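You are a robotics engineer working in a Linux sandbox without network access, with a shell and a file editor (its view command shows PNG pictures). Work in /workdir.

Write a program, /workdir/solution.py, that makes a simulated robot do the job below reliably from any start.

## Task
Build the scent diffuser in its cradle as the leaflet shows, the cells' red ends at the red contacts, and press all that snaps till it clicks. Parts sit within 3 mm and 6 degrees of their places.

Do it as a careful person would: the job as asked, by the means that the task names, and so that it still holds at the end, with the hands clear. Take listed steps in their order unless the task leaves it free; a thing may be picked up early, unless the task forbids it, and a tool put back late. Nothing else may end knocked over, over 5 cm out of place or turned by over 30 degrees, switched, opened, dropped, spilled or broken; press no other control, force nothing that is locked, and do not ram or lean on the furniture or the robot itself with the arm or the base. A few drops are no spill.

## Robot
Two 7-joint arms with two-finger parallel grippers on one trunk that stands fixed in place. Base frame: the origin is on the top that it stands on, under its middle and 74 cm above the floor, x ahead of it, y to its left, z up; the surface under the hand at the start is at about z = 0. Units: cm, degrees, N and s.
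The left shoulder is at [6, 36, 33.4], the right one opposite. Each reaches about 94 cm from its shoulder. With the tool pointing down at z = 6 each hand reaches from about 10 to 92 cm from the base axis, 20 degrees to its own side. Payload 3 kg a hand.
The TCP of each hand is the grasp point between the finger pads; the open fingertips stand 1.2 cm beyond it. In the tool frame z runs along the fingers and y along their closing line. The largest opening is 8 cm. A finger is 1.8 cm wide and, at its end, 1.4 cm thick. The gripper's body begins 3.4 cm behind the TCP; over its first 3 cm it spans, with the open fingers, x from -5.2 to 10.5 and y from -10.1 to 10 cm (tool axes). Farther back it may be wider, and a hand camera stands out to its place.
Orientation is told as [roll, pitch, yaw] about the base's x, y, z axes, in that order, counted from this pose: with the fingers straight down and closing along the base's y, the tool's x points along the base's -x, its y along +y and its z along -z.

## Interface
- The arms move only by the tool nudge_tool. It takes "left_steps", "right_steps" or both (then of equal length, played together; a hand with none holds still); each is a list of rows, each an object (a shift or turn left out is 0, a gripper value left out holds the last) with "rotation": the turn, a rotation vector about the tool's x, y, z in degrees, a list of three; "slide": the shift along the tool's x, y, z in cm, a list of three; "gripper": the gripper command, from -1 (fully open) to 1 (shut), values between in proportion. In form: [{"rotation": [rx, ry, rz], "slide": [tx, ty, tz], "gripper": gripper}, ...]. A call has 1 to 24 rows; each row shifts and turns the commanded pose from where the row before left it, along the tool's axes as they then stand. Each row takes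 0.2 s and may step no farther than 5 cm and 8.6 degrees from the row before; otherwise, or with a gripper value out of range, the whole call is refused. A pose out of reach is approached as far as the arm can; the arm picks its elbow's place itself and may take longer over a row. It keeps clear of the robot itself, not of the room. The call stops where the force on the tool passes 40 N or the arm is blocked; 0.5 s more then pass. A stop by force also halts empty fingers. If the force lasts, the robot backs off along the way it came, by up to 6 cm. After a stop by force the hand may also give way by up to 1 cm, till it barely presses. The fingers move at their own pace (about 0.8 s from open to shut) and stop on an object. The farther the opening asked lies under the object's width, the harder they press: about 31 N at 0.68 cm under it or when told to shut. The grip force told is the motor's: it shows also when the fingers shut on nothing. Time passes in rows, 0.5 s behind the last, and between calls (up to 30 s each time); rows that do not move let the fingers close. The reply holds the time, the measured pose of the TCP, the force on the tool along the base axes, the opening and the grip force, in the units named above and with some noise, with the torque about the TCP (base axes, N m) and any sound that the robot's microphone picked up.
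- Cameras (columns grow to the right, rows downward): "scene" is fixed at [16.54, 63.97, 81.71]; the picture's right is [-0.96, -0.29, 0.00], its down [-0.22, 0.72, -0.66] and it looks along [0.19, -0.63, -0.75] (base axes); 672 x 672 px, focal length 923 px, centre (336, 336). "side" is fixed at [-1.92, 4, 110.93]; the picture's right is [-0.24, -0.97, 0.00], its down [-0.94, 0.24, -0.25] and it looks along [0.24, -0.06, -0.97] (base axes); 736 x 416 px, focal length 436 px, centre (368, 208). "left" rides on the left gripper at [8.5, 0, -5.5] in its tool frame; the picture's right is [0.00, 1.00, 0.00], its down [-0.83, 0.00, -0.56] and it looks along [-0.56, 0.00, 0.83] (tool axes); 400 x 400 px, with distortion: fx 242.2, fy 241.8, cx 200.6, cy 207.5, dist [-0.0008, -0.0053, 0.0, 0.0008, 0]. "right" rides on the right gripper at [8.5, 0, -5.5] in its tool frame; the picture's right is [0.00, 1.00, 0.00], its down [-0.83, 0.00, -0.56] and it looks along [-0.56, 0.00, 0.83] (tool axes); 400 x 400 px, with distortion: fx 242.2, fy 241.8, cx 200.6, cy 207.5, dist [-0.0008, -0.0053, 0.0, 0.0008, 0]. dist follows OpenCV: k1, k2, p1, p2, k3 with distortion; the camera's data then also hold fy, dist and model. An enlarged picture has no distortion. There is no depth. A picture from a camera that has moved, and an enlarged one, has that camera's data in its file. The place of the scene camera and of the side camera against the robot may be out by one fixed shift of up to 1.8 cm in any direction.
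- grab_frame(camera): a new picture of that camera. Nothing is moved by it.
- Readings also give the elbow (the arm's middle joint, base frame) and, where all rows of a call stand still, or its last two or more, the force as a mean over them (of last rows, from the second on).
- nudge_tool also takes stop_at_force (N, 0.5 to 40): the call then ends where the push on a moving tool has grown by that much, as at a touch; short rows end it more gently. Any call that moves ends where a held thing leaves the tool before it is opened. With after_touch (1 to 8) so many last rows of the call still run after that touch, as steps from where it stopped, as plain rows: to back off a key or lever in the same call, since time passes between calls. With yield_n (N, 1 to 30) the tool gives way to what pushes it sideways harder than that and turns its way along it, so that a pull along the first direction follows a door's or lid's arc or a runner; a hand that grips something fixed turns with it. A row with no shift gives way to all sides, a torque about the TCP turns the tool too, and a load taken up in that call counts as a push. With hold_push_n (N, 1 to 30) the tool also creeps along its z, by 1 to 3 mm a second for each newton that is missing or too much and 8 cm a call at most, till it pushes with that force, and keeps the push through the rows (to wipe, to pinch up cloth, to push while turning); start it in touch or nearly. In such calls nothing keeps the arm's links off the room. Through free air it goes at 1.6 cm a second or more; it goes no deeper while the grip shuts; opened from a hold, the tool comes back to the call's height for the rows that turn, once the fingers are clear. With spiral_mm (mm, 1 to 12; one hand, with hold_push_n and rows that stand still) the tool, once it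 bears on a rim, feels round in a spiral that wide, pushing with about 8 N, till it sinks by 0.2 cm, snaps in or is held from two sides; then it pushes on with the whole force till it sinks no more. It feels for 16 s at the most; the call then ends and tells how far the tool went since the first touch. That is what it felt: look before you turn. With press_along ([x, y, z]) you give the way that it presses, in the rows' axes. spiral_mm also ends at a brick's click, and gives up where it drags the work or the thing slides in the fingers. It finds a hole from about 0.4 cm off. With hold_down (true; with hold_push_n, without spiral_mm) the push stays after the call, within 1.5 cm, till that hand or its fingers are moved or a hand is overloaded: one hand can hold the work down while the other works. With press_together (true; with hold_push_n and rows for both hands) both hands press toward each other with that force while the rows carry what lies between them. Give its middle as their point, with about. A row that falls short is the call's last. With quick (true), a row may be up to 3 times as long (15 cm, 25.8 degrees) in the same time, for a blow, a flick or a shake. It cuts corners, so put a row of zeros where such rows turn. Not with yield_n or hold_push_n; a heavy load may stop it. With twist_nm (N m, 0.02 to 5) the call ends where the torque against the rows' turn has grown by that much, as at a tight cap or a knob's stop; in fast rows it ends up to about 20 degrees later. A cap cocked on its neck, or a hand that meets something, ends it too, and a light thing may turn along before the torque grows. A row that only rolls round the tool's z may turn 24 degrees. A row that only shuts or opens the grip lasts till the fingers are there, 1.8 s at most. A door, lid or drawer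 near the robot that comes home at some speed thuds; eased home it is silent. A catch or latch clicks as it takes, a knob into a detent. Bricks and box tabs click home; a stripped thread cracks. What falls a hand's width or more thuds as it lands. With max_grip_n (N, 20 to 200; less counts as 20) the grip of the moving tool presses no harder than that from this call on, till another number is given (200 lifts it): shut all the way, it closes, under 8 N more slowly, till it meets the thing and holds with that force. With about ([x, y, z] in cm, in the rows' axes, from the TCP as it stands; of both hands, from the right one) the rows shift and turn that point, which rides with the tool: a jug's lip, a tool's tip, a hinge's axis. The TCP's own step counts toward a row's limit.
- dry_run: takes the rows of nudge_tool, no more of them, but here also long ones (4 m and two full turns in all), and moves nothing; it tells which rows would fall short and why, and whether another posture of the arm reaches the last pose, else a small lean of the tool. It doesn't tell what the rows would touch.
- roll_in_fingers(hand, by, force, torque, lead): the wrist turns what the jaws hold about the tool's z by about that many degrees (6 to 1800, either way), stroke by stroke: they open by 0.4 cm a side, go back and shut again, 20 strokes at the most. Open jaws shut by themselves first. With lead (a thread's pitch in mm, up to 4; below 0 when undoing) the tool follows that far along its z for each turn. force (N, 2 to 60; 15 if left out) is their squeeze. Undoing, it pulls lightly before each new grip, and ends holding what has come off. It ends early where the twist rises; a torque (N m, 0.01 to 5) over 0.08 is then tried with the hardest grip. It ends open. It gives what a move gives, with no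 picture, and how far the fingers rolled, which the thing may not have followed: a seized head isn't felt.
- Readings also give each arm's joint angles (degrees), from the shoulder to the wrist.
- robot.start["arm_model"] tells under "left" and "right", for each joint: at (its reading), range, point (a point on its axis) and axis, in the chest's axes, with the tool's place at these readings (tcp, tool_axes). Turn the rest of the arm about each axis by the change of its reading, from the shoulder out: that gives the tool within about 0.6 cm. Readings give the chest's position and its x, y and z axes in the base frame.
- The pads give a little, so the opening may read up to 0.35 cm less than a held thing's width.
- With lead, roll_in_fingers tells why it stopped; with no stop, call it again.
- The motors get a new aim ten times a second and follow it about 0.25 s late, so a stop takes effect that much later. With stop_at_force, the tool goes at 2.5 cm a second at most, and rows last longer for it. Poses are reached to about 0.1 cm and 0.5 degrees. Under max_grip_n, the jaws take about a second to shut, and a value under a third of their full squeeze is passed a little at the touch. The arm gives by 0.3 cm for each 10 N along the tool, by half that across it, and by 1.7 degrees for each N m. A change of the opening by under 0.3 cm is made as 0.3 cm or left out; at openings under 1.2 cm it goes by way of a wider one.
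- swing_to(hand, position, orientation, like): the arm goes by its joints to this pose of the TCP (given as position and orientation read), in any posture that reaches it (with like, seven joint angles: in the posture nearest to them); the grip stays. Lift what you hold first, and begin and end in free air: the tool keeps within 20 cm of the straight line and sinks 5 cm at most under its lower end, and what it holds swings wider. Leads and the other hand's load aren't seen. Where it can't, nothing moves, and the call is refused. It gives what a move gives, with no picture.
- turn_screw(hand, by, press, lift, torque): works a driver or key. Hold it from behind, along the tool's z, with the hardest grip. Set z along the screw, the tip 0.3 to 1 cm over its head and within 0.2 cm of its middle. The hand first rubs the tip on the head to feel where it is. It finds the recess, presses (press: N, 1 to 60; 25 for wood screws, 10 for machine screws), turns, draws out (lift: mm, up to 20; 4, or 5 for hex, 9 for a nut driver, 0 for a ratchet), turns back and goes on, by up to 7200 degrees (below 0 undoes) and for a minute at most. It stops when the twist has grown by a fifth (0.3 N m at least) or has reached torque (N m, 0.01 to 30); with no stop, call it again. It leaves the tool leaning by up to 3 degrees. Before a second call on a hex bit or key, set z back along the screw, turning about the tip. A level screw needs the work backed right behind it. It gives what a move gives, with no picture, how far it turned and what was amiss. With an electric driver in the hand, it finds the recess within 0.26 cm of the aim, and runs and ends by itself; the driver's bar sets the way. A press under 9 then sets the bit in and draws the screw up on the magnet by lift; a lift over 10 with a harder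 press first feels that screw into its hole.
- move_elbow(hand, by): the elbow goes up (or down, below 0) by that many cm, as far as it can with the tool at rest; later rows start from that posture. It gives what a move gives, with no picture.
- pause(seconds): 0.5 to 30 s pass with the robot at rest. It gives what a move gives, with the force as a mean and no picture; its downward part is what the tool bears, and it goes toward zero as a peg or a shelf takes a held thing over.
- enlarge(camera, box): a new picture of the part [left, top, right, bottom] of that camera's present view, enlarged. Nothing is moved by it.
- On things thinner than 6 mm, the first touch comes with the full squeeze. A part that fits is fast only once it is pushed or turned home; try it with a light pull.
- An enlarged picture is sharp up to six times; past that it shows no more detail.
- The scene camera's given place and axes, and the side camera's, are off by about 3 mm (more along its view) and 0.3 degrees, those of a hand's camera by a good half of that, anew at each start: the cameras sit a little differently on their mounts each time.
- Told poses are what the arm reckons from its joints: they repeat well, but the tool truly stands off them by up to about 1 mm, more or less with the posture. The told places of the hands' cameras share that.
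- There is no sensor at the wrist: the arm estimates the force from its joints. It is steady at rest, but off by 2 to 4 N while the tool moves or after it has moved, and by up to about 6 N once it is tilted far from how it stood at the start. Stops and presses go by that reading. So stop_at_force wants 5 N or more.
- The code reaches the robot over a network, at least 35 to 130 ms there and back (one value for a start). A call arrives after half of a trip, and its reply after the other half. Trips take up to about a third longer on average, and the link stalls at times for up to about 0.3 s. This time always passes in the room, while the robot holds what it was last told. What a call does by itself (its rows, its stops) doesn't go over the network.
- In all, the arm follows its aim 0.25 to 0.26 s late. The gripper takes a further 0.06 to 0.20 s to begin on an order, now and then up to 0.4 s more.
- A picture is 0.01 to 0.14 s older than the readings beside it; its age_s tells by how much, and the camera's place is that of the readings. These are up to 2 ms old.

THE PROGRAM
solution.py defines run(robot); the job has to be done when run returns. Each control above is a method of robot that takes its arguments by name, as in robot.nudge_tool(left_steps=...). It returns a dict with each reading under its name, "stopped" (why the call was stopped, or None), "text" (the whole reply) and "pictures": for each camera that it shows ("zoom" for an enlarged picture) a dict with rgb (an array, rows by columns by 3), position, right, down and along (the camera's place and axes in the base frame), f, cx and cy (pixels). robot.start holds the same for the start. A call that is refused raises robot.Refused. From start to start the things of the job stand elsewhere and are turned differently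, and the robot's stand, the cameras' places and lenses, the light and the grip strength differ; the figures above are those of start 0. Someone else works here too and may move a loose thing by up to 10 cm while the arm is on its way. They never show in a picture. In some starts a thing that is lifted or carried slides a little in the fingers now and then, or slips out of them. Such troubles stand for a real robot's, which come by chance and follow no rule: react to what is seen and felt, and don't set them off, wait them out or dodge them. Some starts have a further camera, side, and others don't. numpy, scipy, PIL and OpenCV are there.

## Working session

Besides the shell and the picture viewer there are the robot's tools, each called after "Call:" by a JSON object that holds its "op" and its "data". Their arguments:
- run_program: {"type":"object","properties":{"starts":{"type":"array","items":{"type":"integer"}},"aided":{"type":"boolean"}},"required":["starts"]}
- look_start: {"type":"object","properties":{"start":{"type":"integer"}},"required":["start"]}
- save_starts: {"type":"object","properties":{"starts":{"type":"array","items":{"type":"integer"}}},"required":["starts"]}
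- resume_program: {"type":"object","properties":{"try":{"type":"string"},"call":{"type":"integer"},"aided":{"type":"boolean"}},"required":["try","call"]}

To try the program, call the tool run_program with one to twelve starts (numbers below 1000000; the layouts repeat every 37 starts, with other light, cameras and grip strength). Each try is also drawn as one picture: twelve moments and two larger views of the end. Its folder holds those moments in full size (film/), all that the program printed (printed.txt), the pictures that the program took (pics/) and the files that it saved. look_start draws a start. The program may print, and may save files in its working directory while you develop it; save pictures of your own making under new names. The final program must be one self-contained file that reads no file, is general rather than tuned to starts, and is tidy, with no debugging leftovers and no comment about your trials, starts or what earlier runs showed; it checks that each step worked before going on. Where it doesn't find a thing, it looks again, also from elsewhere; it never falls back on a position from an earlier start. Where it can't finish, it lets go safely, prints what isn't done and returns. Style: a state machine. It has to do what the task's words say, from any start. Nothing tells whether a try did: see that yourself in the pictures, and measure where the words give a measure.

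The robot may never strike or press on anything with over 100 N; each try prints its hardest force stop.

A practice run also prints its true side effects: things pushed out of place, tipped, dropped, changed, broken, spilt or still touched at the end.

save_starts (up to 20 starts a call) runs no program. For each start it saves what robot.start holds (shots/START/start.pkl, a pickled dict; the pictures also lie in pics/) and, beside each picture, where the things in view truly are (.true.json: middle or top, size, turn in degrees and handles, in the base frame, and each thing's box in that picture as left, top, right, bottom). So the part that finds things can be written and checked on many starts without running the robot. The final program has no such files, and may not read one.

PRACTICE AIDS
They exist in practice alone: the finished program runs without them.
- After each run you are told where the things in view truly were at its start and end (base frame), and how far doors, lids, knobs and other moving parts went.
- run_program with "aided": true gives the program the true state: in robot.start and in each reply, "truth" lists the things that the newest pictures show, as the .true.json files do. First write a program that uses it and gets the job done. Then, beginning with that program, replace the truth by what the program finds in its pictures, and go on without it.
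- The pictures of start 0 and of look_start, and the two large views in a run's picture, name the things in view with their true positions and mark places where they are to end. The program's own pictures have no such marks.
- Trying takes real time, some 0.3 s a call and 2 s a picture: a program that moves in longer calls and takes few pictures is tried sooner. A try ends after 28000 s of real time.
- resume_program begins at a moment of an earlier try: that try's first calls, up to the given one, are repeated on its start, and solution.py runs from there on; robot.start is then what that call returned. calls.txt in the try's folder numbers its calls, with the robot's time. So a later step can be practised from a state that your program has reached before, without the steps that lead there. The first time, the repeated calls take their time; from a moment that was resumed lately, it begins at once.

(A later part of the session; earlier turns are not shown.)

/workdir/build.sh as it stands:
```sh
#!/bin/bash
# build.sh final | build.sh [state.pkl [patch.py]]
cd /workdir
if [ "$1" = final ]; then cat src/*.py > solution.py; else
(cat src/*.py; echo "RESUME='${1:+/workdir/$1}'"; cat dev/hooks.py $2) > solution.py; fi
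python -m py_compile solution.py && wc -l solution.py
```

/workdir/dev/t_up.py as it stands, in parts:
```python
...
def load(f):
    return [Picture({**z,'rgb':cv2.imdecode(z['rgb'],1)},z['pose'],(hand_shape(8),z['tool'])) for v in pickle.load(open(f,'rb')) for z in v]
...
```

```bash
cd /workdir && cat src/d_hand.py src/f_finding.py
```

```text
# ----------------------------------------------------------------------------
# One arm with its gripper and camera
# ----------------------------------------------------------------------------

CAMERA_MOUNT = frame((8.5, 0, -5.5), turn((0, -34.216, 0)) @ turn((0, 0, 90)))
FINGERTIP, FINGER_WIDTH, WIDE_OPEN = 1.2, 1.8, 8.0
FINGER_EDGES = [((0.872, 0.913, -0.499), (0.826, 0.924, 0.999)), ((0.85, 0.785, -0.501), (-0.85, 0.786, -0.492)),
                ((0.738, 0.101, 1.107), (0.748, 0.8, 1.122)), ((-0.858, 0.05, -0.481), (-0.865, 0.699, -0.495))]
CAMERA_BOX = np.array([(3.0, -2.2, -9.5), (10.6, 2.2, -4.5)])
FINGERS, PALM = slice(0, 6), slice(6, 11)  # among the hand's boxes
WRIST_LENGTH, WRIST_OFFSET = 20.7, 8.8
WRIST_SWEEP = np.array([[(-15, -8, -27), (15, 8, -14.7)], [(-8, -15, -27), (8, 15, -14.7)]])   # at any roll
EASY_POSTURE = (-32, 0, 135, 0, 77, 0)      # the joints after the first, with the tool pointing down


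def finger_edges(opening):
    shape = Shape(0.05)
    for side, ends in itertools.product(SIDES, FINGER_EDGES):
        shape.line(*[(x, side * (opening / 2 + y), z) for x, y, z in ends], margin=0.08)
    return shape


def hand_shape(opening):
    """The gripper as boxes in the tool frame."""
    shape, gap = Shape(), opening / 2
    for side in SIDES:
        shape.block(both(FINGER_WIDTH / 2), (side * gap, side * (gap + 1.45)), (-0.6, FINGERTIP))
        shape.block(both(1.0), (side * (gap + 0.8), side * (gap + 2.1)), (-1.8, -0.6))
        shape.block(both(1.1), (side * (gap + 1.2), side * (gap + 2.65)), (-3.4, -1.8))
    shape.block(both(2.2), both(10.3), (-4.2, -3.4)).block(both(3.2), both(10.3), (-10.5, -4.2))
    shape.block((-5.2, -3.0), both(2.2), (-9.6, -5.4)).block(both(6.0), both(6.0), (-28.0, -10.5))
    return shape


@cache
def hand_boxes(opening):
    return np.array(hand_shape(opening).boxes + [CAMERA_BOX])


def tool_axes(yaw, lean=0.0):
    """Fingers down, then leaned about their closing line; a lean above 0 lifts the camera."""
    return turn((0, 0, yaw)) @ turn((0, lean, 0)) @ POINTING_DOWN


def tool_yaw(pose):
    return heading(pose[:3, 1]) - 90


def rows_along(start, poses, pace, twist=8.0):
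    rows = []
    for end in poses:
        step = step_between(start, end)
        count = int(np.ceil(max(np.linalg.norm(step[:3]) / pace, np.linalg.norm(step[3:]) / twist, 1e-3)))
        for k in range(count):
            axes = shifted(start, step * k / count)[:3, :3]
            rows.append({"slide": (step[:3] @ axes / count).tolist(), "rotation": (step[3:] @ axes / count).tolist()})
        start = end
    return rows


def apart(a, b):
    """Distance and angle between two poses."""
    return np.linalg.norm(step_between(a, b).reshape(2, 3), axis=1)


class Hand:
    def __init__(self, robot, side):
        self.robot, self.side, self.mount = robot, side, CAMERA_MOUNT
        self.shoulder = np.array(robot.start["chest position"]) + robot.start["arm_model"][side]["point"][0]
        self.outward = np.sign(self.shoulder[1])
        self.sense = robot.start["arm_model"][side]["axis"][0][2]
        self.roll_middle = -45.0 * self.outward
        self.clicked, self.dropped, self.shunned = False, False, []
        self.read(robot.start)
        self.lens = robot.start["pictures"][side]
        self.camera_shift = self.lens["position"] - (self.pose @ CAMERA_MOUNT)[:3, 3]

    def read(self, reply):
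        axes = Rotation.from_euler("xyz", reply[f"{self.side}_orientation"], degrees=True).as_matrix()
        self.pose = frame(reply[f"{self.side}_position"], axes @ POINTING_DOWN)
        self.opening = reply[f"{self.side}_gripper_width"]
        self.clicked |= any(word in str(reply.get("heard")) for word in ("snap", "click"))
        self.dropped |= "left the tool" in str(reply.get("stopped"))
        self.reply = reply
        return reply

    # Moving

    def send(self, rows, **options):
        """Plays the rows; tells whether they all ran."""
        for first in range(0, len(rows), 24):
            if self.read(self.robot.nudge_tool(**{f"{self.side}_steps": rows[first:first + 24]}, **options))["stopped"]:
                return False
        return True

    def follow(self, poses, pace=4.0, **options):
        return self.send(rows_along(self.pose, poses, pace), **options)

    def reach(self, pose, pace=2.0, within=0.025, **options):
        """Goes to the pose and takes out what the joints' friction leaves."""
        for _ in range(4):
            if not self.follow([pose], pace, **options) or (apart(self.pose, pose) < (within, 10 * within)).all():
                break
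        return (apart(self.pose, pose) < (0.3, 2.0)).all()

    def rise(self, by, pace=1.5):
        return self.follow([raised(self.pose, by)], pace)

    def swing_high(self, pose):
        """A move well above everything on the table."""
        return self.follow(self.arc(self.round_shoulder(self.pose), self.round_shoulder(pose)), 4.8)

    def push(self, force, rows=6, **options):
        """Pushes straight down, however the tool leans."""
        return self.send([{}] * rows, hold_push_n=force, press_along=(-self.pose[2, :3]).tolist(), **options)

    def open_to(self, opening, **options):
        return self.send([{"gripper": float(np.clip(1 - 2 * opening / WIDE_OPEN, -1, 1))}], **options)

    def rest(self, seconds=0.5):
        self.read(self.robot.pause(seconds=seconds))

    def move_elbow(self, by):
        self.read(self.robot.move_elbow(hand=self.side, by=by))

    def unwind(self, pose):
        """Brings the arm back to its easy posture, at a pose high in free air."""
        easy = np.array([self.sense * heading(pose[:2, 3] - self.shoulder[:2]), *EASY_POSTURE])
        if np.abs(self.reply[f"{self.side}_joint angles"] - easy).max() > 35 or apart(self.pose, pose)[0] > 3:
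            orientation = Rotation.from_matrix(pose[:3, :3] @ POINTING_DOWN).as_euler("xyz", degrees=True)
            self.read(self.robot.swing_to(hand=self.side, position=pose[:3, 3].tolist(),
                                          orientation=orientation.tolist(), like=easy.tolist()))

    # Reach

    def can_follow(self, poses):
        rows = rows_along(self.pose, poses, 400, 170)
        return f"{self.side} hand would fall short" not in self.robot.dry_run(**{f"{self.side}_steps": rows})

    def strain(self, poses):
        """How near these tool poses are to the limits, at 1, that the reach, the wrist's roll and the other arm set."""
        x, y, z, place = np.moveaxis(poses[..., :3, :], -1, 0)
        away = place - WRIST_LENGTH * z - self.shoulder
        ahead, aside, axial = ((away * axis).sum(-1) for axis in (x, y, z))
        distance = np.hypot(axial, np.hypot(ahead, aside) - WRIST_OFFSET)
        roll = wrapped(np.degrees(np.arctan2(-aside, -ahead)) - self.roll_middle)
        bearing = np.arctan2(*(place - self.shoulder).T[1::-1]).T
        twist = wrapped(np.degrees(np.arctan2(-y[..., 0], y[..., 1]) - bearing) - self.roll_middle)
        other_arm = np.hypot(away[..., 0], away[..., 1] + 2 * self.shoulder[1])
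        return np.max([(46 - distance) / 26, (distance - 46) / 25, np.abs(roll) / 150, np.abs(twist) / 157,
                       (46 - other_arm) / 24], axis=0)

    def reluctance(self, poses):
        """The cost of trying these tool poses again, or poses near those that have failed."""
        cost = 0
        for pose in self.shunned:
            shift = np.linalg.norm(poses[..., :3, 3] - pose[:3, 3], axis=-1)
            angle = np.degrees(np.linalg.norm(poses[..., :3, :3] - pose[:3, :3], axis=(-2, -1)) / np.sqrt(2))
            cost = cost + np.where((shift < 0.7) & (angle < 5), np.inf, 3.0 * ((shift < 3) & (angle < 20)))
        return cost

    def wrist_height(self, pose):
        """How high the forearm would end at this tool pose, with the wrist rolled as it is now."""
        roll = self.reply[f"{self.side}_joint angles"][6]
        return carry(pose, (*polar(WRIST_OFFSET, roll), -WRIST_LENGTH))[2]

    def round_shoulder(self, pose):
        """Distance and bearing from the shoulder, height, the wrist's roll and the tool's lean."""
        away = pose[:2, 3] - self.shoulder[:2]
        roll = self.roll_middle + wrapped(tool_yaw(pose) - heading(away) - self.roll_middle)
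        lean = turn_of(turn((0, 0, -tool_yaw(pose))) @ pose[:3, :3] @ POINTING_DOWN)
        return np.r_[np.linalg.norm(away), heading(away), pose[2, 3], roll, lean]

    def pose_at(self, distance, bearing, z, roll=0.0, *lean):
        axes = turn((0, 0, bearing + roll)) @ turn(lean or (0, 0, 0)) @ POINTING_DOWN
        return frame((*(self.shoulder[:2] + polar(distance, bearing)), z), axes)

    def arc(self, a, b):
        """Poses that swing round the shoulder between two places told as by round_shoulder."""
        count = int(np.ceil(max(abs(b[1] - a[1]) / 15, abs(b[3] - a[3]) / 30, 1)))
        return [self.pose_at(*(a + (b - a) * share)) for share in np.linspace(0, 1, count + 1)[1:]]

    # Seeing

    def body(self):
        return hand_shape(self.opening), self.pose

    def enlarge(self, corner, side):
        box = [int(pixel) for pixel in (*corner, *np.add(corner, side))]
        data = self.robot.enlarge(camera=self.side, box=box)["pictures"]["zoom"]
        axes = Rotation.from_matrix(np.c_[data["right"], data["down"], data["along"]]).as_matrix()
        pose = frame(data["position"] - self.camera_shift, axes) @ inverse(CAMERA_MOUNT) @ self.mount
        return Picture(data, pose, self.body())

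    def quarters(self):
        half = len(self.lens["rgb"]) // 2
        return [self.enlarge(corner, half) for corner in itertools.product((0, half), repeat=2)]

    def photograph(self, points, margin=0.3, tiles=2):
        """Enlarged pictures, at most tiles by tiles, of as many of the points as the camera sees."""
        view = Picture(self.lens, self.pose @ self.mount, self.body())
        pixels, depth = view.project(points)
        seen = view.shows(pixels) & (depth > 2)
        if not seen.any():
            return []
        pixels, border = pixels[seen], margin * view.f / np.median(depth[seen])
        low, high = np.maximum(pixels.min(0) - border, 0), np.minimum(pixels.max(0) + border, view.size)
        side = int(np.ceil(max((high - low).max() / tiles, view.size[0] / 6)))
        if (high - low).max() < view.size[0] / 3.5:
            side = max(side, int(np.ceil((high - low).max())))
        counts = np.ceil((high - low) / side - 1e-6).astype(int)
        pictures = []
        for cell in itertools.product(*map(range, counts)):
            corner = np.clip(np.round((low + high) / 2 + (cell - counts / 2) * side), 0, view.size - side)
            if (np.abs(pixels - corner - side / 2) < side / 2 + border / 2).all(1).any():
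                pictures.append(self.enlarge(corner, side))
        return pictures

    def calibrate(self):
        """Finds how the camera sits on its mount from where it sees the fingers."""
        edges, along = finger_edges(self.opening), self.pose[:3, :3] @ self.mount[:3, 2]
        points = carry(self.pose, edges.points)
        pictures = [picture for side in SIDES
                    for picture in self.photograph(points[side * edges.points[:, 1] > 0], 0.5, 1)]
        cov = spread([0.1] * 3, [0.12] * 3)
        cov[:3, :3] += np.outer(along, along) * 0.04
        fit = fit_shape(edges, self.pose, cov, pictures)
        if fit.support > 0.45:
            self.mount = inverse(fit.pose) @ self.pose @ self.mount
        return fit.support > 0.45

# ----------------------------------------------------------------------------
# Finding things by colour and outline
# ----------------------------------------------------------------------------

ANY = (-9, 9)
COLOURS = {  # ranges of log brightness, blueness and greenness, counted from the table's
    "table": ((-9, 0.6), (-0.27, 0.45), (-0.13, 0.13)),
    "neutral": (ANY, (-0.9, -0.27), (-0.15, 0.15)),
    "dark": ((-9, 0.3), (-0.9, -0.27), (-0.15, 0.15)),
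    "grey": ((-0.3, 0.8), (-0.9, -0.3), (-0.15, 0.15)),
    "hazy": ((-0.2, 0.6), (-0.45, -0.11), (-0.15, 0.15)),
    "pale": ((0.25, 9), (-1.0, -0.3), (-0.15, 0.15)),
    "white": ((0.55, 9), (-1.0, -0.3), (-0.15, 0.15)),
    "not white": ((-9, 0.4), ANY, ANY),
    "orange": (ANY, (-9, -1.0), (-0.22, 0.22)),
    "red": (ANY, (-9, -0.85), (-9, -0.22)),
    "lime": (ANY, (-9, -0.75), (0.28, 9)),
    "green": (ANY, (-0.75, -0.05), (0.2, 9)),
    "teal": (ANY, (-0.05, 0.7), (0.17, 9)),
}
BITS = {name: 1 << k for k, name in enumerate(["seen", *COLOURS])}
FAINT_RATING, SURE_RATING = 0.03, 0.12   # of a thing that is found


def colour_bits(picture):
    """For each pixel the colours that it may be; none where the hand is in the way."""
    red, green, blue = np.log(picture.soft + 6).transpose(2, 0, 1)
    tone = np.dstack([(red + green + blue) / 3, blue - red, green - (red + blue) / 2])
    bluish = (np.abs(tone[..., 1] - 0.74) < 0.41) & (np.abs(tone[..., 2]) < 0.15)
    tone -= np.median(tone[bluish], axis=0) if bluish.mean() > 0.02 else (np.median(tone[..., 0]) - 0.8, 0.55, 0.02)
    bits = np.full(bluish.shape, BITS["seen"], np.uint16)
    for name, ranges in COLOURS.items():
        low, high = np.transpose(ranges)
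        bits[cv2.inRange(tone, low.astype(float), high.astype(float)) > 0] |= BITS[name]
    coarse = np.dstack(np.meshgrid(*(np.linspace(0, size - 1, 80) for size in picture.size)))
    hand = hidden_by([picture.hand], picture.on_plane(coarse, 0).reshape(-1, 3), picture.eye, 0.15)
    bits[cv2.resize(hand.reshape(80, 80).astype(np.float32), tuple(picture.size)) > 0] = 0
    return bits


class Grid:
    """Square cells over the table; the pose is that of the first cell."""

    def __init__(self, pose, extent, cell):
        self.pose, self.cell = pose, cell
        self.size = tuple(int(length / cell) + 1 for length in extent)

    def lay(self, image, picture, z):
        """The picture's image as it falls on the cells at this height."""
        lens = np.array([[picture.f, 0, picture.centre[0]], [0, picture.f, picture.centre[1]], [0, 0, 1]])
        cells = np.c_[self.pose[:3, :2] * self.cell, self.pose[:3, 3] + z * UP - picture.eye]
        return cv2.warpPerspective(image, lens @ picture.pose[:3, :3].T @ cells, self.size,
                                   flags=cv2.INTER_NEAREST | cv2.WARP_INVERSE_MAP)

    def places(self, rows, columns, z=0.0):
        return carry(self.pose, np.stack(np.broadcast_arrays(columns * self.cell, rows * self.cell, z), -1))

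    def all_places(self):
        return self.places(*np.indices(self.size[::-1]))

    def cells_under(self, places):
        """The rows and columns of the nearest cells."""
        cells = np.round(carry(inverse(self.pose), places)[:, :2] / self.cell).astype(int)
        columns, rows = cells.clip(0, np.subtract(self.size, 1)).T
        return rows, columns

    def values_at(self, values, places):
        """What the cells hold under these places; 0 outside the grid."""
        cells = carry(inverse(self.pose), places)[..., 1::-1] / self.cell
        return ndimage.map_coordinates(values, np.moveaxis(cells, -1, 0), float, order=1)


def disc(radius):
    return cv2.getStructuringElement(cv2.MORPH_ELLIPSE, (2 * int(round(radius)) + 1,) * 2)


def outline(points):
    return cv2.convexHull(np.round(np.asarray(points)[:, :2] * 16).astype(np.int32))


class Finder:
    """Looks for things in a set of pictures; less so where the room is known to hold something large."""

    def __init__(self, pictures, grid, room=None):
        self.pictures, self.grid, self.shares = pictures, grid, {}
        self.open = room.grid.values_at(room.open, grid.all_places()) if room else np.ones(grid.size[::-1])
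        self.bits = [colour_bits(picture) for picture in pictures]

    def share(self, colour, z):
        """For each cell the share of its views that show the colour, and whether it is seen at all."""
        key = colour, round(z * 4) / 4
        if key not in self.shares:
            hits, seen = np.zeros((2, *self.grid.size[::-1]), np.float32)
            for picture, bits in zip(self.pictures, self.bits):
                laid = self.grid.lay(bits, picture, key[1])
                hits += (laid & BITS[colour]) > 0
                seen += laid > 0
            self.shares[key] = hits / np.maximum(seen, 1), np.minimum(seen, 1)
        return self.shares[key]

    @staticmethod
    def mean_under(mask, layer):
        values, seen = (cv2.filter2D(image, -1, mask / np.float32(mask.sum()), borderType=cv2.BORDER_CONSTANT)
                        for image in layer)
        return np.clip(values / np.maximum(seen, 0.6), 0, 1)

    def likeness(self, kind, pose):
        """For each cell how well the colours there suit the kind, lying as in the pose."""
        cell, points = self.grid.cell, carry(pose, kind.shape.skin)
        half = int(np.abs(points[:, :2]).max() / cell) + 6
        foot = cv2.fillConvexPoly(np.zeros((2 * half + 1,) * 2, np.uint8), outline(points / cell + half), 1, shift=4)
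        inside, ring = cv2.erode(foot, disc(1)), cv2.dilate(foot, disc(4)) - cv2.dilate(foot, disc(1))
        own, (table, seen) = self.share(kind.colour, points[:, 2].mean()), self.share("table", 0)
        if kind is SLEEVE and not lies(pose):   # only its upper rim shows well
            inside, own = foot - cv2.erode(foot, disc(2)), self.share(kind.colour, kind.height)
        score = self.mean_under(inside, own) * (1 - 0.7 * self.mean_under(ring, own))
        score *= 0.2 + 0.8 * self.mean_under(ring, (np.minimum(2.5 * table, 1), seen)) ** 2
        for colour, group in itertools.groupby(kind.side_marks if lies(pose) else kind.marks, lambda mark: mark[0]):
            patches = np.zeros_like(foot)
            for _, middle, radius in group:
                x, y, z = carry(pose, middle)
                cv2.circle(patches, (round(x / cell) + half, round(y / cell) + half), round(radius / cell), 1, -1)
            score *= 0.25 + 0.75 * self.mean_under(patches, self.share(colour, z))
        return score

    def guesses(self, kind, count):
        """The likeliest poses of the kind, with their scores."""
        found = []
        for rest in kind.rests:
            period = (360 if kind.side_marks else 180) if lies(rest) else kind.period
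            size = np.abs(carry(rest, kind.shape.skin)[:, :2]).max()
            yaws = np.arange(0, period, np.clip(35 / size, 4, 15)) if period > 72 else [0]
            best, turns = np.zeros((2, *self.grid.size[::-1]), np.float32)
            for yaw in yaws:
                score = self.likeness(kind, flat(yaw=yaw) @ rest)
                turns[score > best] = yaw
                best = np.maximum(best, score)
            best *= 0.4 + 0.6 * self.open
            for _ in range(count):
                row, column = np.unravel_index(best.argmax(), best.shape)
                place = self.grid.places(row, column)
                found.append((float(best[row, column]), flat(*place, turns[row, column]) @ rest))
                cv2.circle(best, (int(column), int(row)), int(max(0.7 * size, 1.2) / self.grid.cell), 0, -1)
        return sorted(found, key=lambda guess: -guess[0])

    def nearest_pictures(self, points):
        showing = [picture for picture in self.pictures if picture.shows(picture.project(points)[0]).mean() > 0.15]
        return sorted(showing, key=lambda picture: np.linalg.norm(picture.eye - points.mean(0)))[:5]

    def examine(self, kind, score, pose, propped=False):
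        pictures = self.nearest_pictures(carry(pose, kind.shape.skin))
        fit = fit_propped(kind, raised(pose, 0.4), 0.3, pictures) if propped else fit_resting(kind, pose, 0.3, pictures)
        return Thing(kind, fit.pose if propped else levelled(kind, fit.pose), score * fit.support)

    def find(self, kinds, known=(), earlier=(), missed=()):
        """One thing for each entry of the list, as far as they show; no two in one place.

        The places of earlier things are looked at too; a place counts less where a close look has missed the thing.
        """
        candidates = []
        for kind in dict.fromkeys(kinds):
            guesses = self.guesses(kind, kinds.count(kind) + 5)
            least = max(0.04, 0.3 * guesses[kinds.count(kind) - 1][0])
            guesses += [(0.4, thing.pose) for thing in earlier if thing.kind is kind]
            candidates += [self.examine(kind, score, pose) for score, pose in guesses if score > least]
        candidates = [thing for thing in candidates
                      if thing.rating > (FAINT_RATING if self.grid.values_at(self.open, thing.points()).mean() > 0.7
                                         else SURE_RATING)]
        for thing, miss in itertools.product(candidates, missed):
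            if thing.kind is miss.kind and lies(thing.pose) == lies(miss.pose) and overlap(thing, miss) > 0.3:
                thing.rating *= 0.4
        wanted, found = list(kinds), []
        for thing in sorted(candidates, key=lambda thing: -thing.rating):
            rivals = [other for other in [*known, *found] if {thing.kind, other.kind} != {CELL, RACK}]
            if thing.kind in wanted and all(overlap(thing, other) < 0.3 for other in rivals):
                wanted.remove(thing.kind)
                found.append(thing)
        return [self.examine(thing.kind, 1, thing.pose, True) if props_under(thing, [*known, *found]) else thing
                for thing in found]


def levelled(kind, pose):
    """The nearest pose in which the thing lies flat on the table."""
    rest = max((*kind.rests, END_OVER_END), key=lambda rest: rest[2, :3] @ pose[2, :3])
    return flat(*(pose @ inverse(rest))[:2, 3], 0, heading((pose @ inverse(rest))[:3, 0])) @ rest


def fit_resting(kind, pose, doubt, pictures, blockers=()):
    pose = levelled(kind, pose)
    shape, spin, variants = kind.shape, 15 * doubt, [np.eye(4)]
    if kind is BUNDLE and lies(pose):
        shape = toppled_bundle_shape()
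        variants = [end @ flat(z=along) for end in (np.eye(4), END_OVER_END) for along in (0, -0.8, 0.8, -1.6, 1.6)]
    elif lies(pose):
        variants = [frame((0, 0, 3.4), turn((by, 0, 0))) @ flat(z=-3.4) for by in sorted(range(-80, 81, 20), key=abs)]
    elif kind.period == 72:
        spin, variants = 7, [flat(yaw=by) for by in (0, 18, 36, -18)]
    elif kind.period == 0:
        spin = 0.01
    cov = spread((doubt, doubt, 0.06), (0.15, 0.15, spin))
    return best_fit(fit_shape(shape, pose @ variant, cov, pictures, blockers) for variant in variants)


def fit_propped(kind, pose, doubt, pictures, blockers=()):
    """Fits a thing that is round about its x and lies on something."""
    cov = spread([doubt] * 3, (0.01, 20 * doubt, 15 * doubt), pose[:3, :3])
    return fit_shape(kind.shape, pose, cov, pictures, blockers)


def seat_guesses(seat, kind):
    """Poses, with their spreads, of a part in its seat, proud of it, or with one side on its rim."""
    guesses = [((0, 0, 0), 0.08, 1.5), ((0, 0, 0.4), 0.1, 5)]
    guesses += [((*polar(0.4, side), 0.4, *polar(11, side - 90)), 0.2, 4) for side in range(0, 360, 60)]
    return [(shifted(seat, step), spread((doubt, doubt, 0.2), (tilt, tilt, 1.5 if kind.period else 0.01)))
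            for step, doubt, tilt in guesses]


def height_map(things, grid):
    points, heights = np.vstack([thing.points() for thing in things]), np.zeros(grid.size[::-1])
    np.maximum.at(heights, grid.cells_under(points), points[:, 2])
    return ndimage.grey_closing(heights, 5)


def perches(lost, things):
    """Poses in which a part that left the fingers like this may have come to rest on the things."""
    kind, grid = lost.kind, Grid(flat(*(lost.pose[:2, 3] - 20)), (40, 40), 0.2)
    heights = height_map(things, grid)
    yaws = heading(lost.pose[:3, 0]) + np.array((0, -15, 15, -30, 30) if kind.period else (0,))
    for x, y, yaw in itertools.product(*(lost.pose[:2, 3:] + np.arange(-7, 7.1, 0.5)), yaws):
        foot = carry(flat(x, y, 0, yaw), kind.shape.skin)[:, :2]
        under = np.c_[foot, heights[grid.cells_under(np.c_[foot, 0 * foot[:, 0]])]]
        if under[:, 2].max() > 0.1:
            faces = ConvexHull(np.vstack([under, under * (1, 1, 0) - UP])).equations
            faces = faces[faces[:, 2] > 0.7]
            levels = -(faces[:, :2] @ (x, y) + faces[:, 3]) / faces[:, 2]
            for normal, level in zip(faces[levels.argsort()[:1], :3], np.sort(levels)):
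                yield frame((x, y, level), Rotation.align_vectors(normal, UP)[0].as_matrix()) @ flat(yaw=yaw)


def fit_perched(kind, poses, pictures, blockers):
    """The best fit near any of the poses, by its edges and by how much of it shows the kind's colour."""
    masks = [((colour_bits(picture) & BITS[kind.colour]) > 0).astype(np.float32) for picture in pictures]
    skin = kind.shape.skin[::len(kind.shape.skin) // 60 + 1]

    def coloured(poses):
        pixels = [picture.project([carry(pose, skin) for pose in poses])[0] for picture in pictures]
        shown = [picture.shows(at) for picture, at in zip(pictures, pixels)]
        hits = [picture.sample(at, mask) for picture, at, mask in zip(pictures, pixels, masks)]
        return np.multiply(hits, shown).sum((0, 2)) / (1 + np.sum(shown, (0, 2)))

    poses, spin, fits = [poses[k] for k in np.argsort(-coloured(poses))[:60]], 7 if kind.period else 0.01, []
    for doubts in [((0.25, 0.25, 0.3), (6, 6, spin)), ((0.5, 0.5, 0.6), (8, 3, spin))]:
        fits += [fit_shape(kind.shape, pose, spread(*doubts, pose[:3, :3]), pictures, blockers) for pose in poses]
        ranks = np.argsort(-(0.3 + coloured([fit.pose for fit in fits])) * [fit.support for fit in fits])
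        poses = [fits[k].pose for k in ranks[:12]]
    return fits[ranks[0]]


def overlap(a, b):
    """The share of the smaller footprint that lies in the other."""
    hulls = [cv2.convexHull(thing.points()[:, :2].astype(np.float32)) for thing in (a, b)]
    return cv2.intersectConvexConvex(*hulls)[0] / min(map(cv2.contourArea, hulls))


def props_under(thing, others):
    return [other for other in others if thing.kind is CELL and other.kind is RACK and overlap(thing, other) > 0.01]
```

```bash
cd /workdir && ./build.sh && cat tmp/mont.py && python - <<'EOF'
import json,glob,os,re
d='runs/050_start2018/'
fs=sorted(glob.glob(d+'pics/*.json'),key=lambda f:int(os.path.basename(f).split('_')[0]))
T={int(l.split()[0]):float(l.split()[1]) for l in open(d+'calls.txt')}
last=None
for f in fs:
    n=int(os.path.basename(f).split('_')[0])
    if n<950: continue
    j=json.load(open(f)); p=tuple(round(x) for x in j['position'])
    if p!=last and p[2]<25: print(n,T.get(n),p,j['f'],end=' | ')
    last=p
EOF
```

```text
2404 solution.py
import sys,cv2,numpy as np,os
def mont(files,cols,w=None,out='/workdir/tmp/m.png'):
    ims=[cv2.imread(f) if isinstance(f,str) else f for f in files]
    ims=[i if i is not None else np.zeros((10,10,3),np.uint8) for i in ims]
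    if w: ims=[cv2.resize(i,(w,int(i.shape[0]*w/i.shape[1])),interpolation=cv2.INTER_AREA if w<i.shape[1] else cv2.INTER_CUBIC) for i in ims]
    H=max(i.shape[0] for i in ims);W=max(i.shape[1] for i in ims)
    rows=(len(ims)+cols-1)//cols
    M=np.zeros((rows*H,cols*W,3),np.uint8)
    for k,i in enumerate(ims):
        M[k//cols*H:k//cols*H+i.shape[0],k%cols*W:k%cols*W+i.shape[1]]=i
    cv2.imwrite(out,M)
if __name__=='__main__':
    mont(sys.argv[3:],int(sys.argv[1]),int(sys.argv[2]) or None)
952 986.0 (37, -28, 16) 476.9 | 967 994.8 (30, -27, 13) 476.9 | 990 1010.6 (47, -1, 11) 1239.2 | 1005 1029.2 (47, -1, 9) 976.3 | 1014 1038.6 (21, -31, 14) 985.6 | 1026 1045.0 (21, -30, 12) 986.5 | 1052 1071.2 (42, -17, 8) 1165.8 | 1066 1084.2 (42, -17, 6) 1049.9 | 1073 1093.2 (35, -30, 12) 1049.9 | 1082 1117.5 (35, -30, 10) 1049.9 | 1103 1131.9 (44, 1, 9) 1179.0 | 1117 1137.4 (44, 0, 8) 1016.3 | 1228 1301.1 (42, -28, 12) 1255.6 | 1519 1705.1 (42, -28, 12) 1255.6 | 1530 1734.0 (42, -28, 10) 1027.3 | 1538 1737.2 (23, -30, 16) 1027.3 | 1547 1741.9 (23, -29, 14) 1027.3 | 1562 1772.6 (23, -29, 15) 1027.3 | 1576 1779.1 (23, -29, 14) 1027.3 | 1591 1810.0 (22, -29, 15) 1027.3 | 1596 1811.3 (23, -29, 15) 1027.3 | 1605 1816.0 (23, -29, 14) 1027.3 | 1626 1858.9 (23, -29, 15) 1017.2 | 1635 None (23, -29, 13) 1016.3 | 1650 None (22, -29, 15) 1027.3 | 1664 None (23, -29, 13) 1016.3 | 1665 None (22, -29, 13) 985.6 | 
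```

```bash
cd /workdir/runs/050_start2018/pics && python /workdir/tmp/mont.py 4 300 1103_zoom.png 1117_zoom.png 1228_zoom.png 1519_zoom.png 1530_zoom.png 1538_zoom.png 1547_zoom.png 1562_zoom.png 1576_zoom.png 1591_zoom.png 1626_zoom.png 1665_zoom.png; ls | sed 's/.*_//' | sort | uniq -c; cat /workdir/src/g_bench.py
```

```text
      1 left.json
      1 left.png
      1 right.json
      1 right.png
      1 scene.json
      1 scene.png
      1 side.json
      1 side.png
    716 zoom.json
    716 zoom.png

# ----------------------------------------------------------------------------
# Where everything is, and how much room the hand has
# ----------------------------------------------------------------------------

LEAFLET_SLOPE = 2.14
LARGEST_PATCH = 100   # of the table that one part hides from all views
ROOM_DOUBT = 0.5   # the room is known less exactly than the things, so it counts as this much nearer
TRUNK = Group((Shape().post(5.2, (0, 7)).box((-8, 7), both(2.8), (7, 10.7)), np.eye(4)),
              (Shape().lathe([(2, 0), (5, 36)]), frame((0, 0, 10), turn((0, -12, 0))))).skin[::2]
PEDESTAL = Shape().lathe([(8.3, 0), (8.3, 13), (6.6, 17), (6.6, 30)]).skin[::4]   # the room round an arm's foot


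def run_sums(values, inside):
    """Along each row, the sum of the values since the row last was not inside."""
    total = np.cumsum(values, axis=1)
    return total - np.maximum.accumulate(np.where(inside, 0, total), axis=1)


class Room:
    """The table, and as points whatever stands on or behind it besides the known things."""

    def __init__(self, finder, things, hands):
        self.finder = finder
        self.masks = [self.open_table(picture, bits, things) for picture, bits in zip(finder.pictures, finder.bits)]
        self.grid = self.table_grid()
        self.bare = self.seen_through(self.grid, 0)
        patches, _ = ndimage.label(~self.bare)
        self.open = self.bare | (np.bincount(patches.ravel())[patches] * self.grid.cell ** 2 < LARGEST_PATCH)
        cells = self.grid.all_places()
        under_robot = np.any([np.linalg.norm(cells[..., :2] - hand.shoulder[:2], axis=2) < 24
                              for hand in hands], axis=0)
        under_robot |= np.linalg.norm(cells[..., :2], axis=2) < 15
        heights = self.heights(ndimage.binary_opening(~self.bare & ~under_robot, np.ones((2, 2))))
        heights[:, -1] = 60
        lowest = ndimage.minimum_filter(heights, 3)
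        layers = [cells[::2][((heights >= z) & (lowest <= z))[::2]] + z * UP for z in range(1, 61)]
        self.points = np.vstack([TRUNK, *(PEDESTAL + hand.shoulder * (1, 1, 0) for hand in hands), *layers])
        del self.finder, self.masks

    @staticmethod
    def open_table(picture, bits, things):
        mask = ((bits & BITS["table"]) > 0).astype(np.uint8)
        for thing in things:
            pixels, depth = picture.project(thing.points())
            if depth.min() > 5:
                cv2.fillConvexPoly(mask, outline(pixels), 1, shift=4)
                cv2.polylines(mask, [outline(pixels)], True, 1, int(1.4 * picture.f / depth.mean()) + 1, shift=4)
        return mask

    def seen_through(self, grid, z):
        return np.any([grid.lay(mask, picture, z) for picture, mask in zip(self.finder.pictures, self.masks)], axis=0)

    def table_grid(self):
        """A grid over the table top whose rows run away from the robot."""
        wide = Grid(flat(-60, -160), (200, 320), 0.5)
        labels, _ = ndimage.label(ndimage.binary_opening(self.seen_through(wide, 0), iterations=3))
        table = wide.places(*np.nonzero(labels == np.bincount(labels[labels > 0]).argmax()))
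        middle, size, angle = cv2.minAreaRect(table[:, :2].astype(np.float32))
        size = np.array(size[::-1] if round(angle / 90) % 2 else size) - 3
        return Grid(flat(*middle, 0, wrapped(angle, 90)) @ flat(*(-size / 2)), size, 0.5)

    def heights(self, solid):
        """A leaflet leans back from its foot, a carton rises straight; neither is where the table shows through."""
        behind = run_sums(solid, solid) * self.grid.cell
        brown = np.sum([self.grid.lay(bits & BITS["orange"], picture, 0) > 0
                        for picture, bits in zip(self.finder.pictures, self.finder.bits)], axis=0) > 0
        carton = run_sums(brown & (behind < 2), solid) > 1
        limit = ndimage.maximum_filter(np.where(carton, np.inf, LEAFLET_SLOPE * behind), (3, 1))
        heights = np.zeros(solid.shape)
        for z in range(29):
            solid = solid & (limit > z) & ~self.seen_through(self.grid, z)
            heights += solid
        return heights


def gap_between(boxes, pose, points):
    """The least distance, up to 3 cm, of the points from the boxes that ride with the pose; below 0 inside one."""
    local = carry(inverse(pose), points)
    local = local[((local > boxes[:, 0].min(0) - 3) & (local < boxes[:, 1].max(0) + 3)).all(1)]
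    outside = np.maximum(boxes[:, 0] - local[:, None], local[:, None] - boxes[:, 1])
    distance = np.linalg.norm(np.maximum(outside, 0), axis=2) + np.minimum(outside.max(2), 0)
    return float(distance.min(initial=3.0))


def lowest_corners(boxes, pose):
    return pose[2, 3] + (boxes * pose[2, :3]).min(1).sum(1)


class Bench:
    """The loose parts, the fixtures, and the work with what is built so far."""

    def __init__(self):
        self.room, self.work, self.loose, self.fixtures = None, None, [], []
        self.built = [Thing(CRADLE, flat(z=-CRADLE_FLOOR))]
        self.first_room = None
        self.missed = []          # things that a close look did not find at their places
        self.sleeve_trials = []   # for each end of the sleeve that was tried, how high the cap rested on it

    def note(self, found, room):
        """Takes in what a survey has found."""
        self.first_room, self.room, self.sleeve_trials = self.first_room or room, room, []
        self.loose = [thing for thing in found if thing.kind not in (CRADLE, RACK)]
        self.fixtures = [thing for thing in found if thing.kind is RACK] or self.fixtures
        for thing in found:
            if thing.kind is CRADLE:
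                self.work = flat(*thing.pose[:2, 3], CRADLE_FLOOR, wrapped(heading(thing.pose[:3, 0]) + 90, 180) - 90)

    def sleeve_needs_trial(self):
        trials = self.sleeve_trials
        settled = len(trials) > 1 or any(height > CATCH_HEIGHT / 2 for height in trials)
        return not settled and any(thing.upright() for thing in self.all_of(SLEEVE))

    def note_trial(self, height):
        """The sleeve stands on its head if the cap sank past the catch's place, or deeper than at the other end."""
        if height < (self.sleeve_trials or [CATCH_HEIGHT / 2])[0]:
            sleeve = self.all_of(SLEEVE)[0]
            sleeve.pose = sleeve.pose @ END_OVER_END
        self.sleeve_trials.append(height)

    def all_of(self, kind):
        return [thing for thing in self.loose if thing.kind is kind]

    def seat(self, step):
        return (self.all_of(SLEEVE)[0].pose if step is TRIAL else self.work) @ flat(*step.seat)

    def after(self, steps):
        """The bench as it will be when these steps are done."""
        later = copy(self)
        later.built = self.built + [Thing(step.kind, flat(*step.seat)) for step in steps]
        later.loose = [thing for thing in self.loose if all(thing.kind is not step.kind for step in steps)]
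        return later

    def assembly(self):
        return Group(*(thing.body() for thing in self.built))

    def placed(self):
        return [Thing(thing.kind, self.work @ thing.pose) for thing in self.built]

    def surroundings(self, places, but=None, doubt=ROOM_DOUBT):
        """What is near these places, for telling gaps: the room's points and those of the things."""
        things = [thing.points() for thing in self.placed() + self.fixtures + self.loose if thing is not but]
        low, high = np.min(places, axis=0)[:2] - 28, np.max(places, axis=0)[:2] + 28
        return Surroundings(*(points[((points[:, :2] > low) & (points[:, :2] < high)).all(1)]
                              for points in (self.room.points, np.vstack(things))), doubt)


@dataclass
class Surroundings:
    room: np.ndarray
    things: np.ndarray
    doubt: float

    @cached_property
    def tall(self):
        return self.things[self.things[:, 2] > 4.5][::3]

    def hide(self, place, eye):
        """Whether one of the things stands in the line of sight."""
        away, ray = self.things - place, unit(eye - place)
        return bool((np.linalg.norm(np.cross(away, ray), axis=1)[away @ ray > 0.5] < 0.5).any())

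    def gap(self, boxes, pose):
        low = lowest_corners(boxes, pose).min() - 3
        room, things = (points[points[:, 2] > low] for points in (self.room, self.things))
        return min(gap_between(boxes, pose, room) - self.doubt, gap_between(boxes, pose, things),
                   gap_between(WRIST_SWEEP, pose, self.tall) - self.doubt)
```

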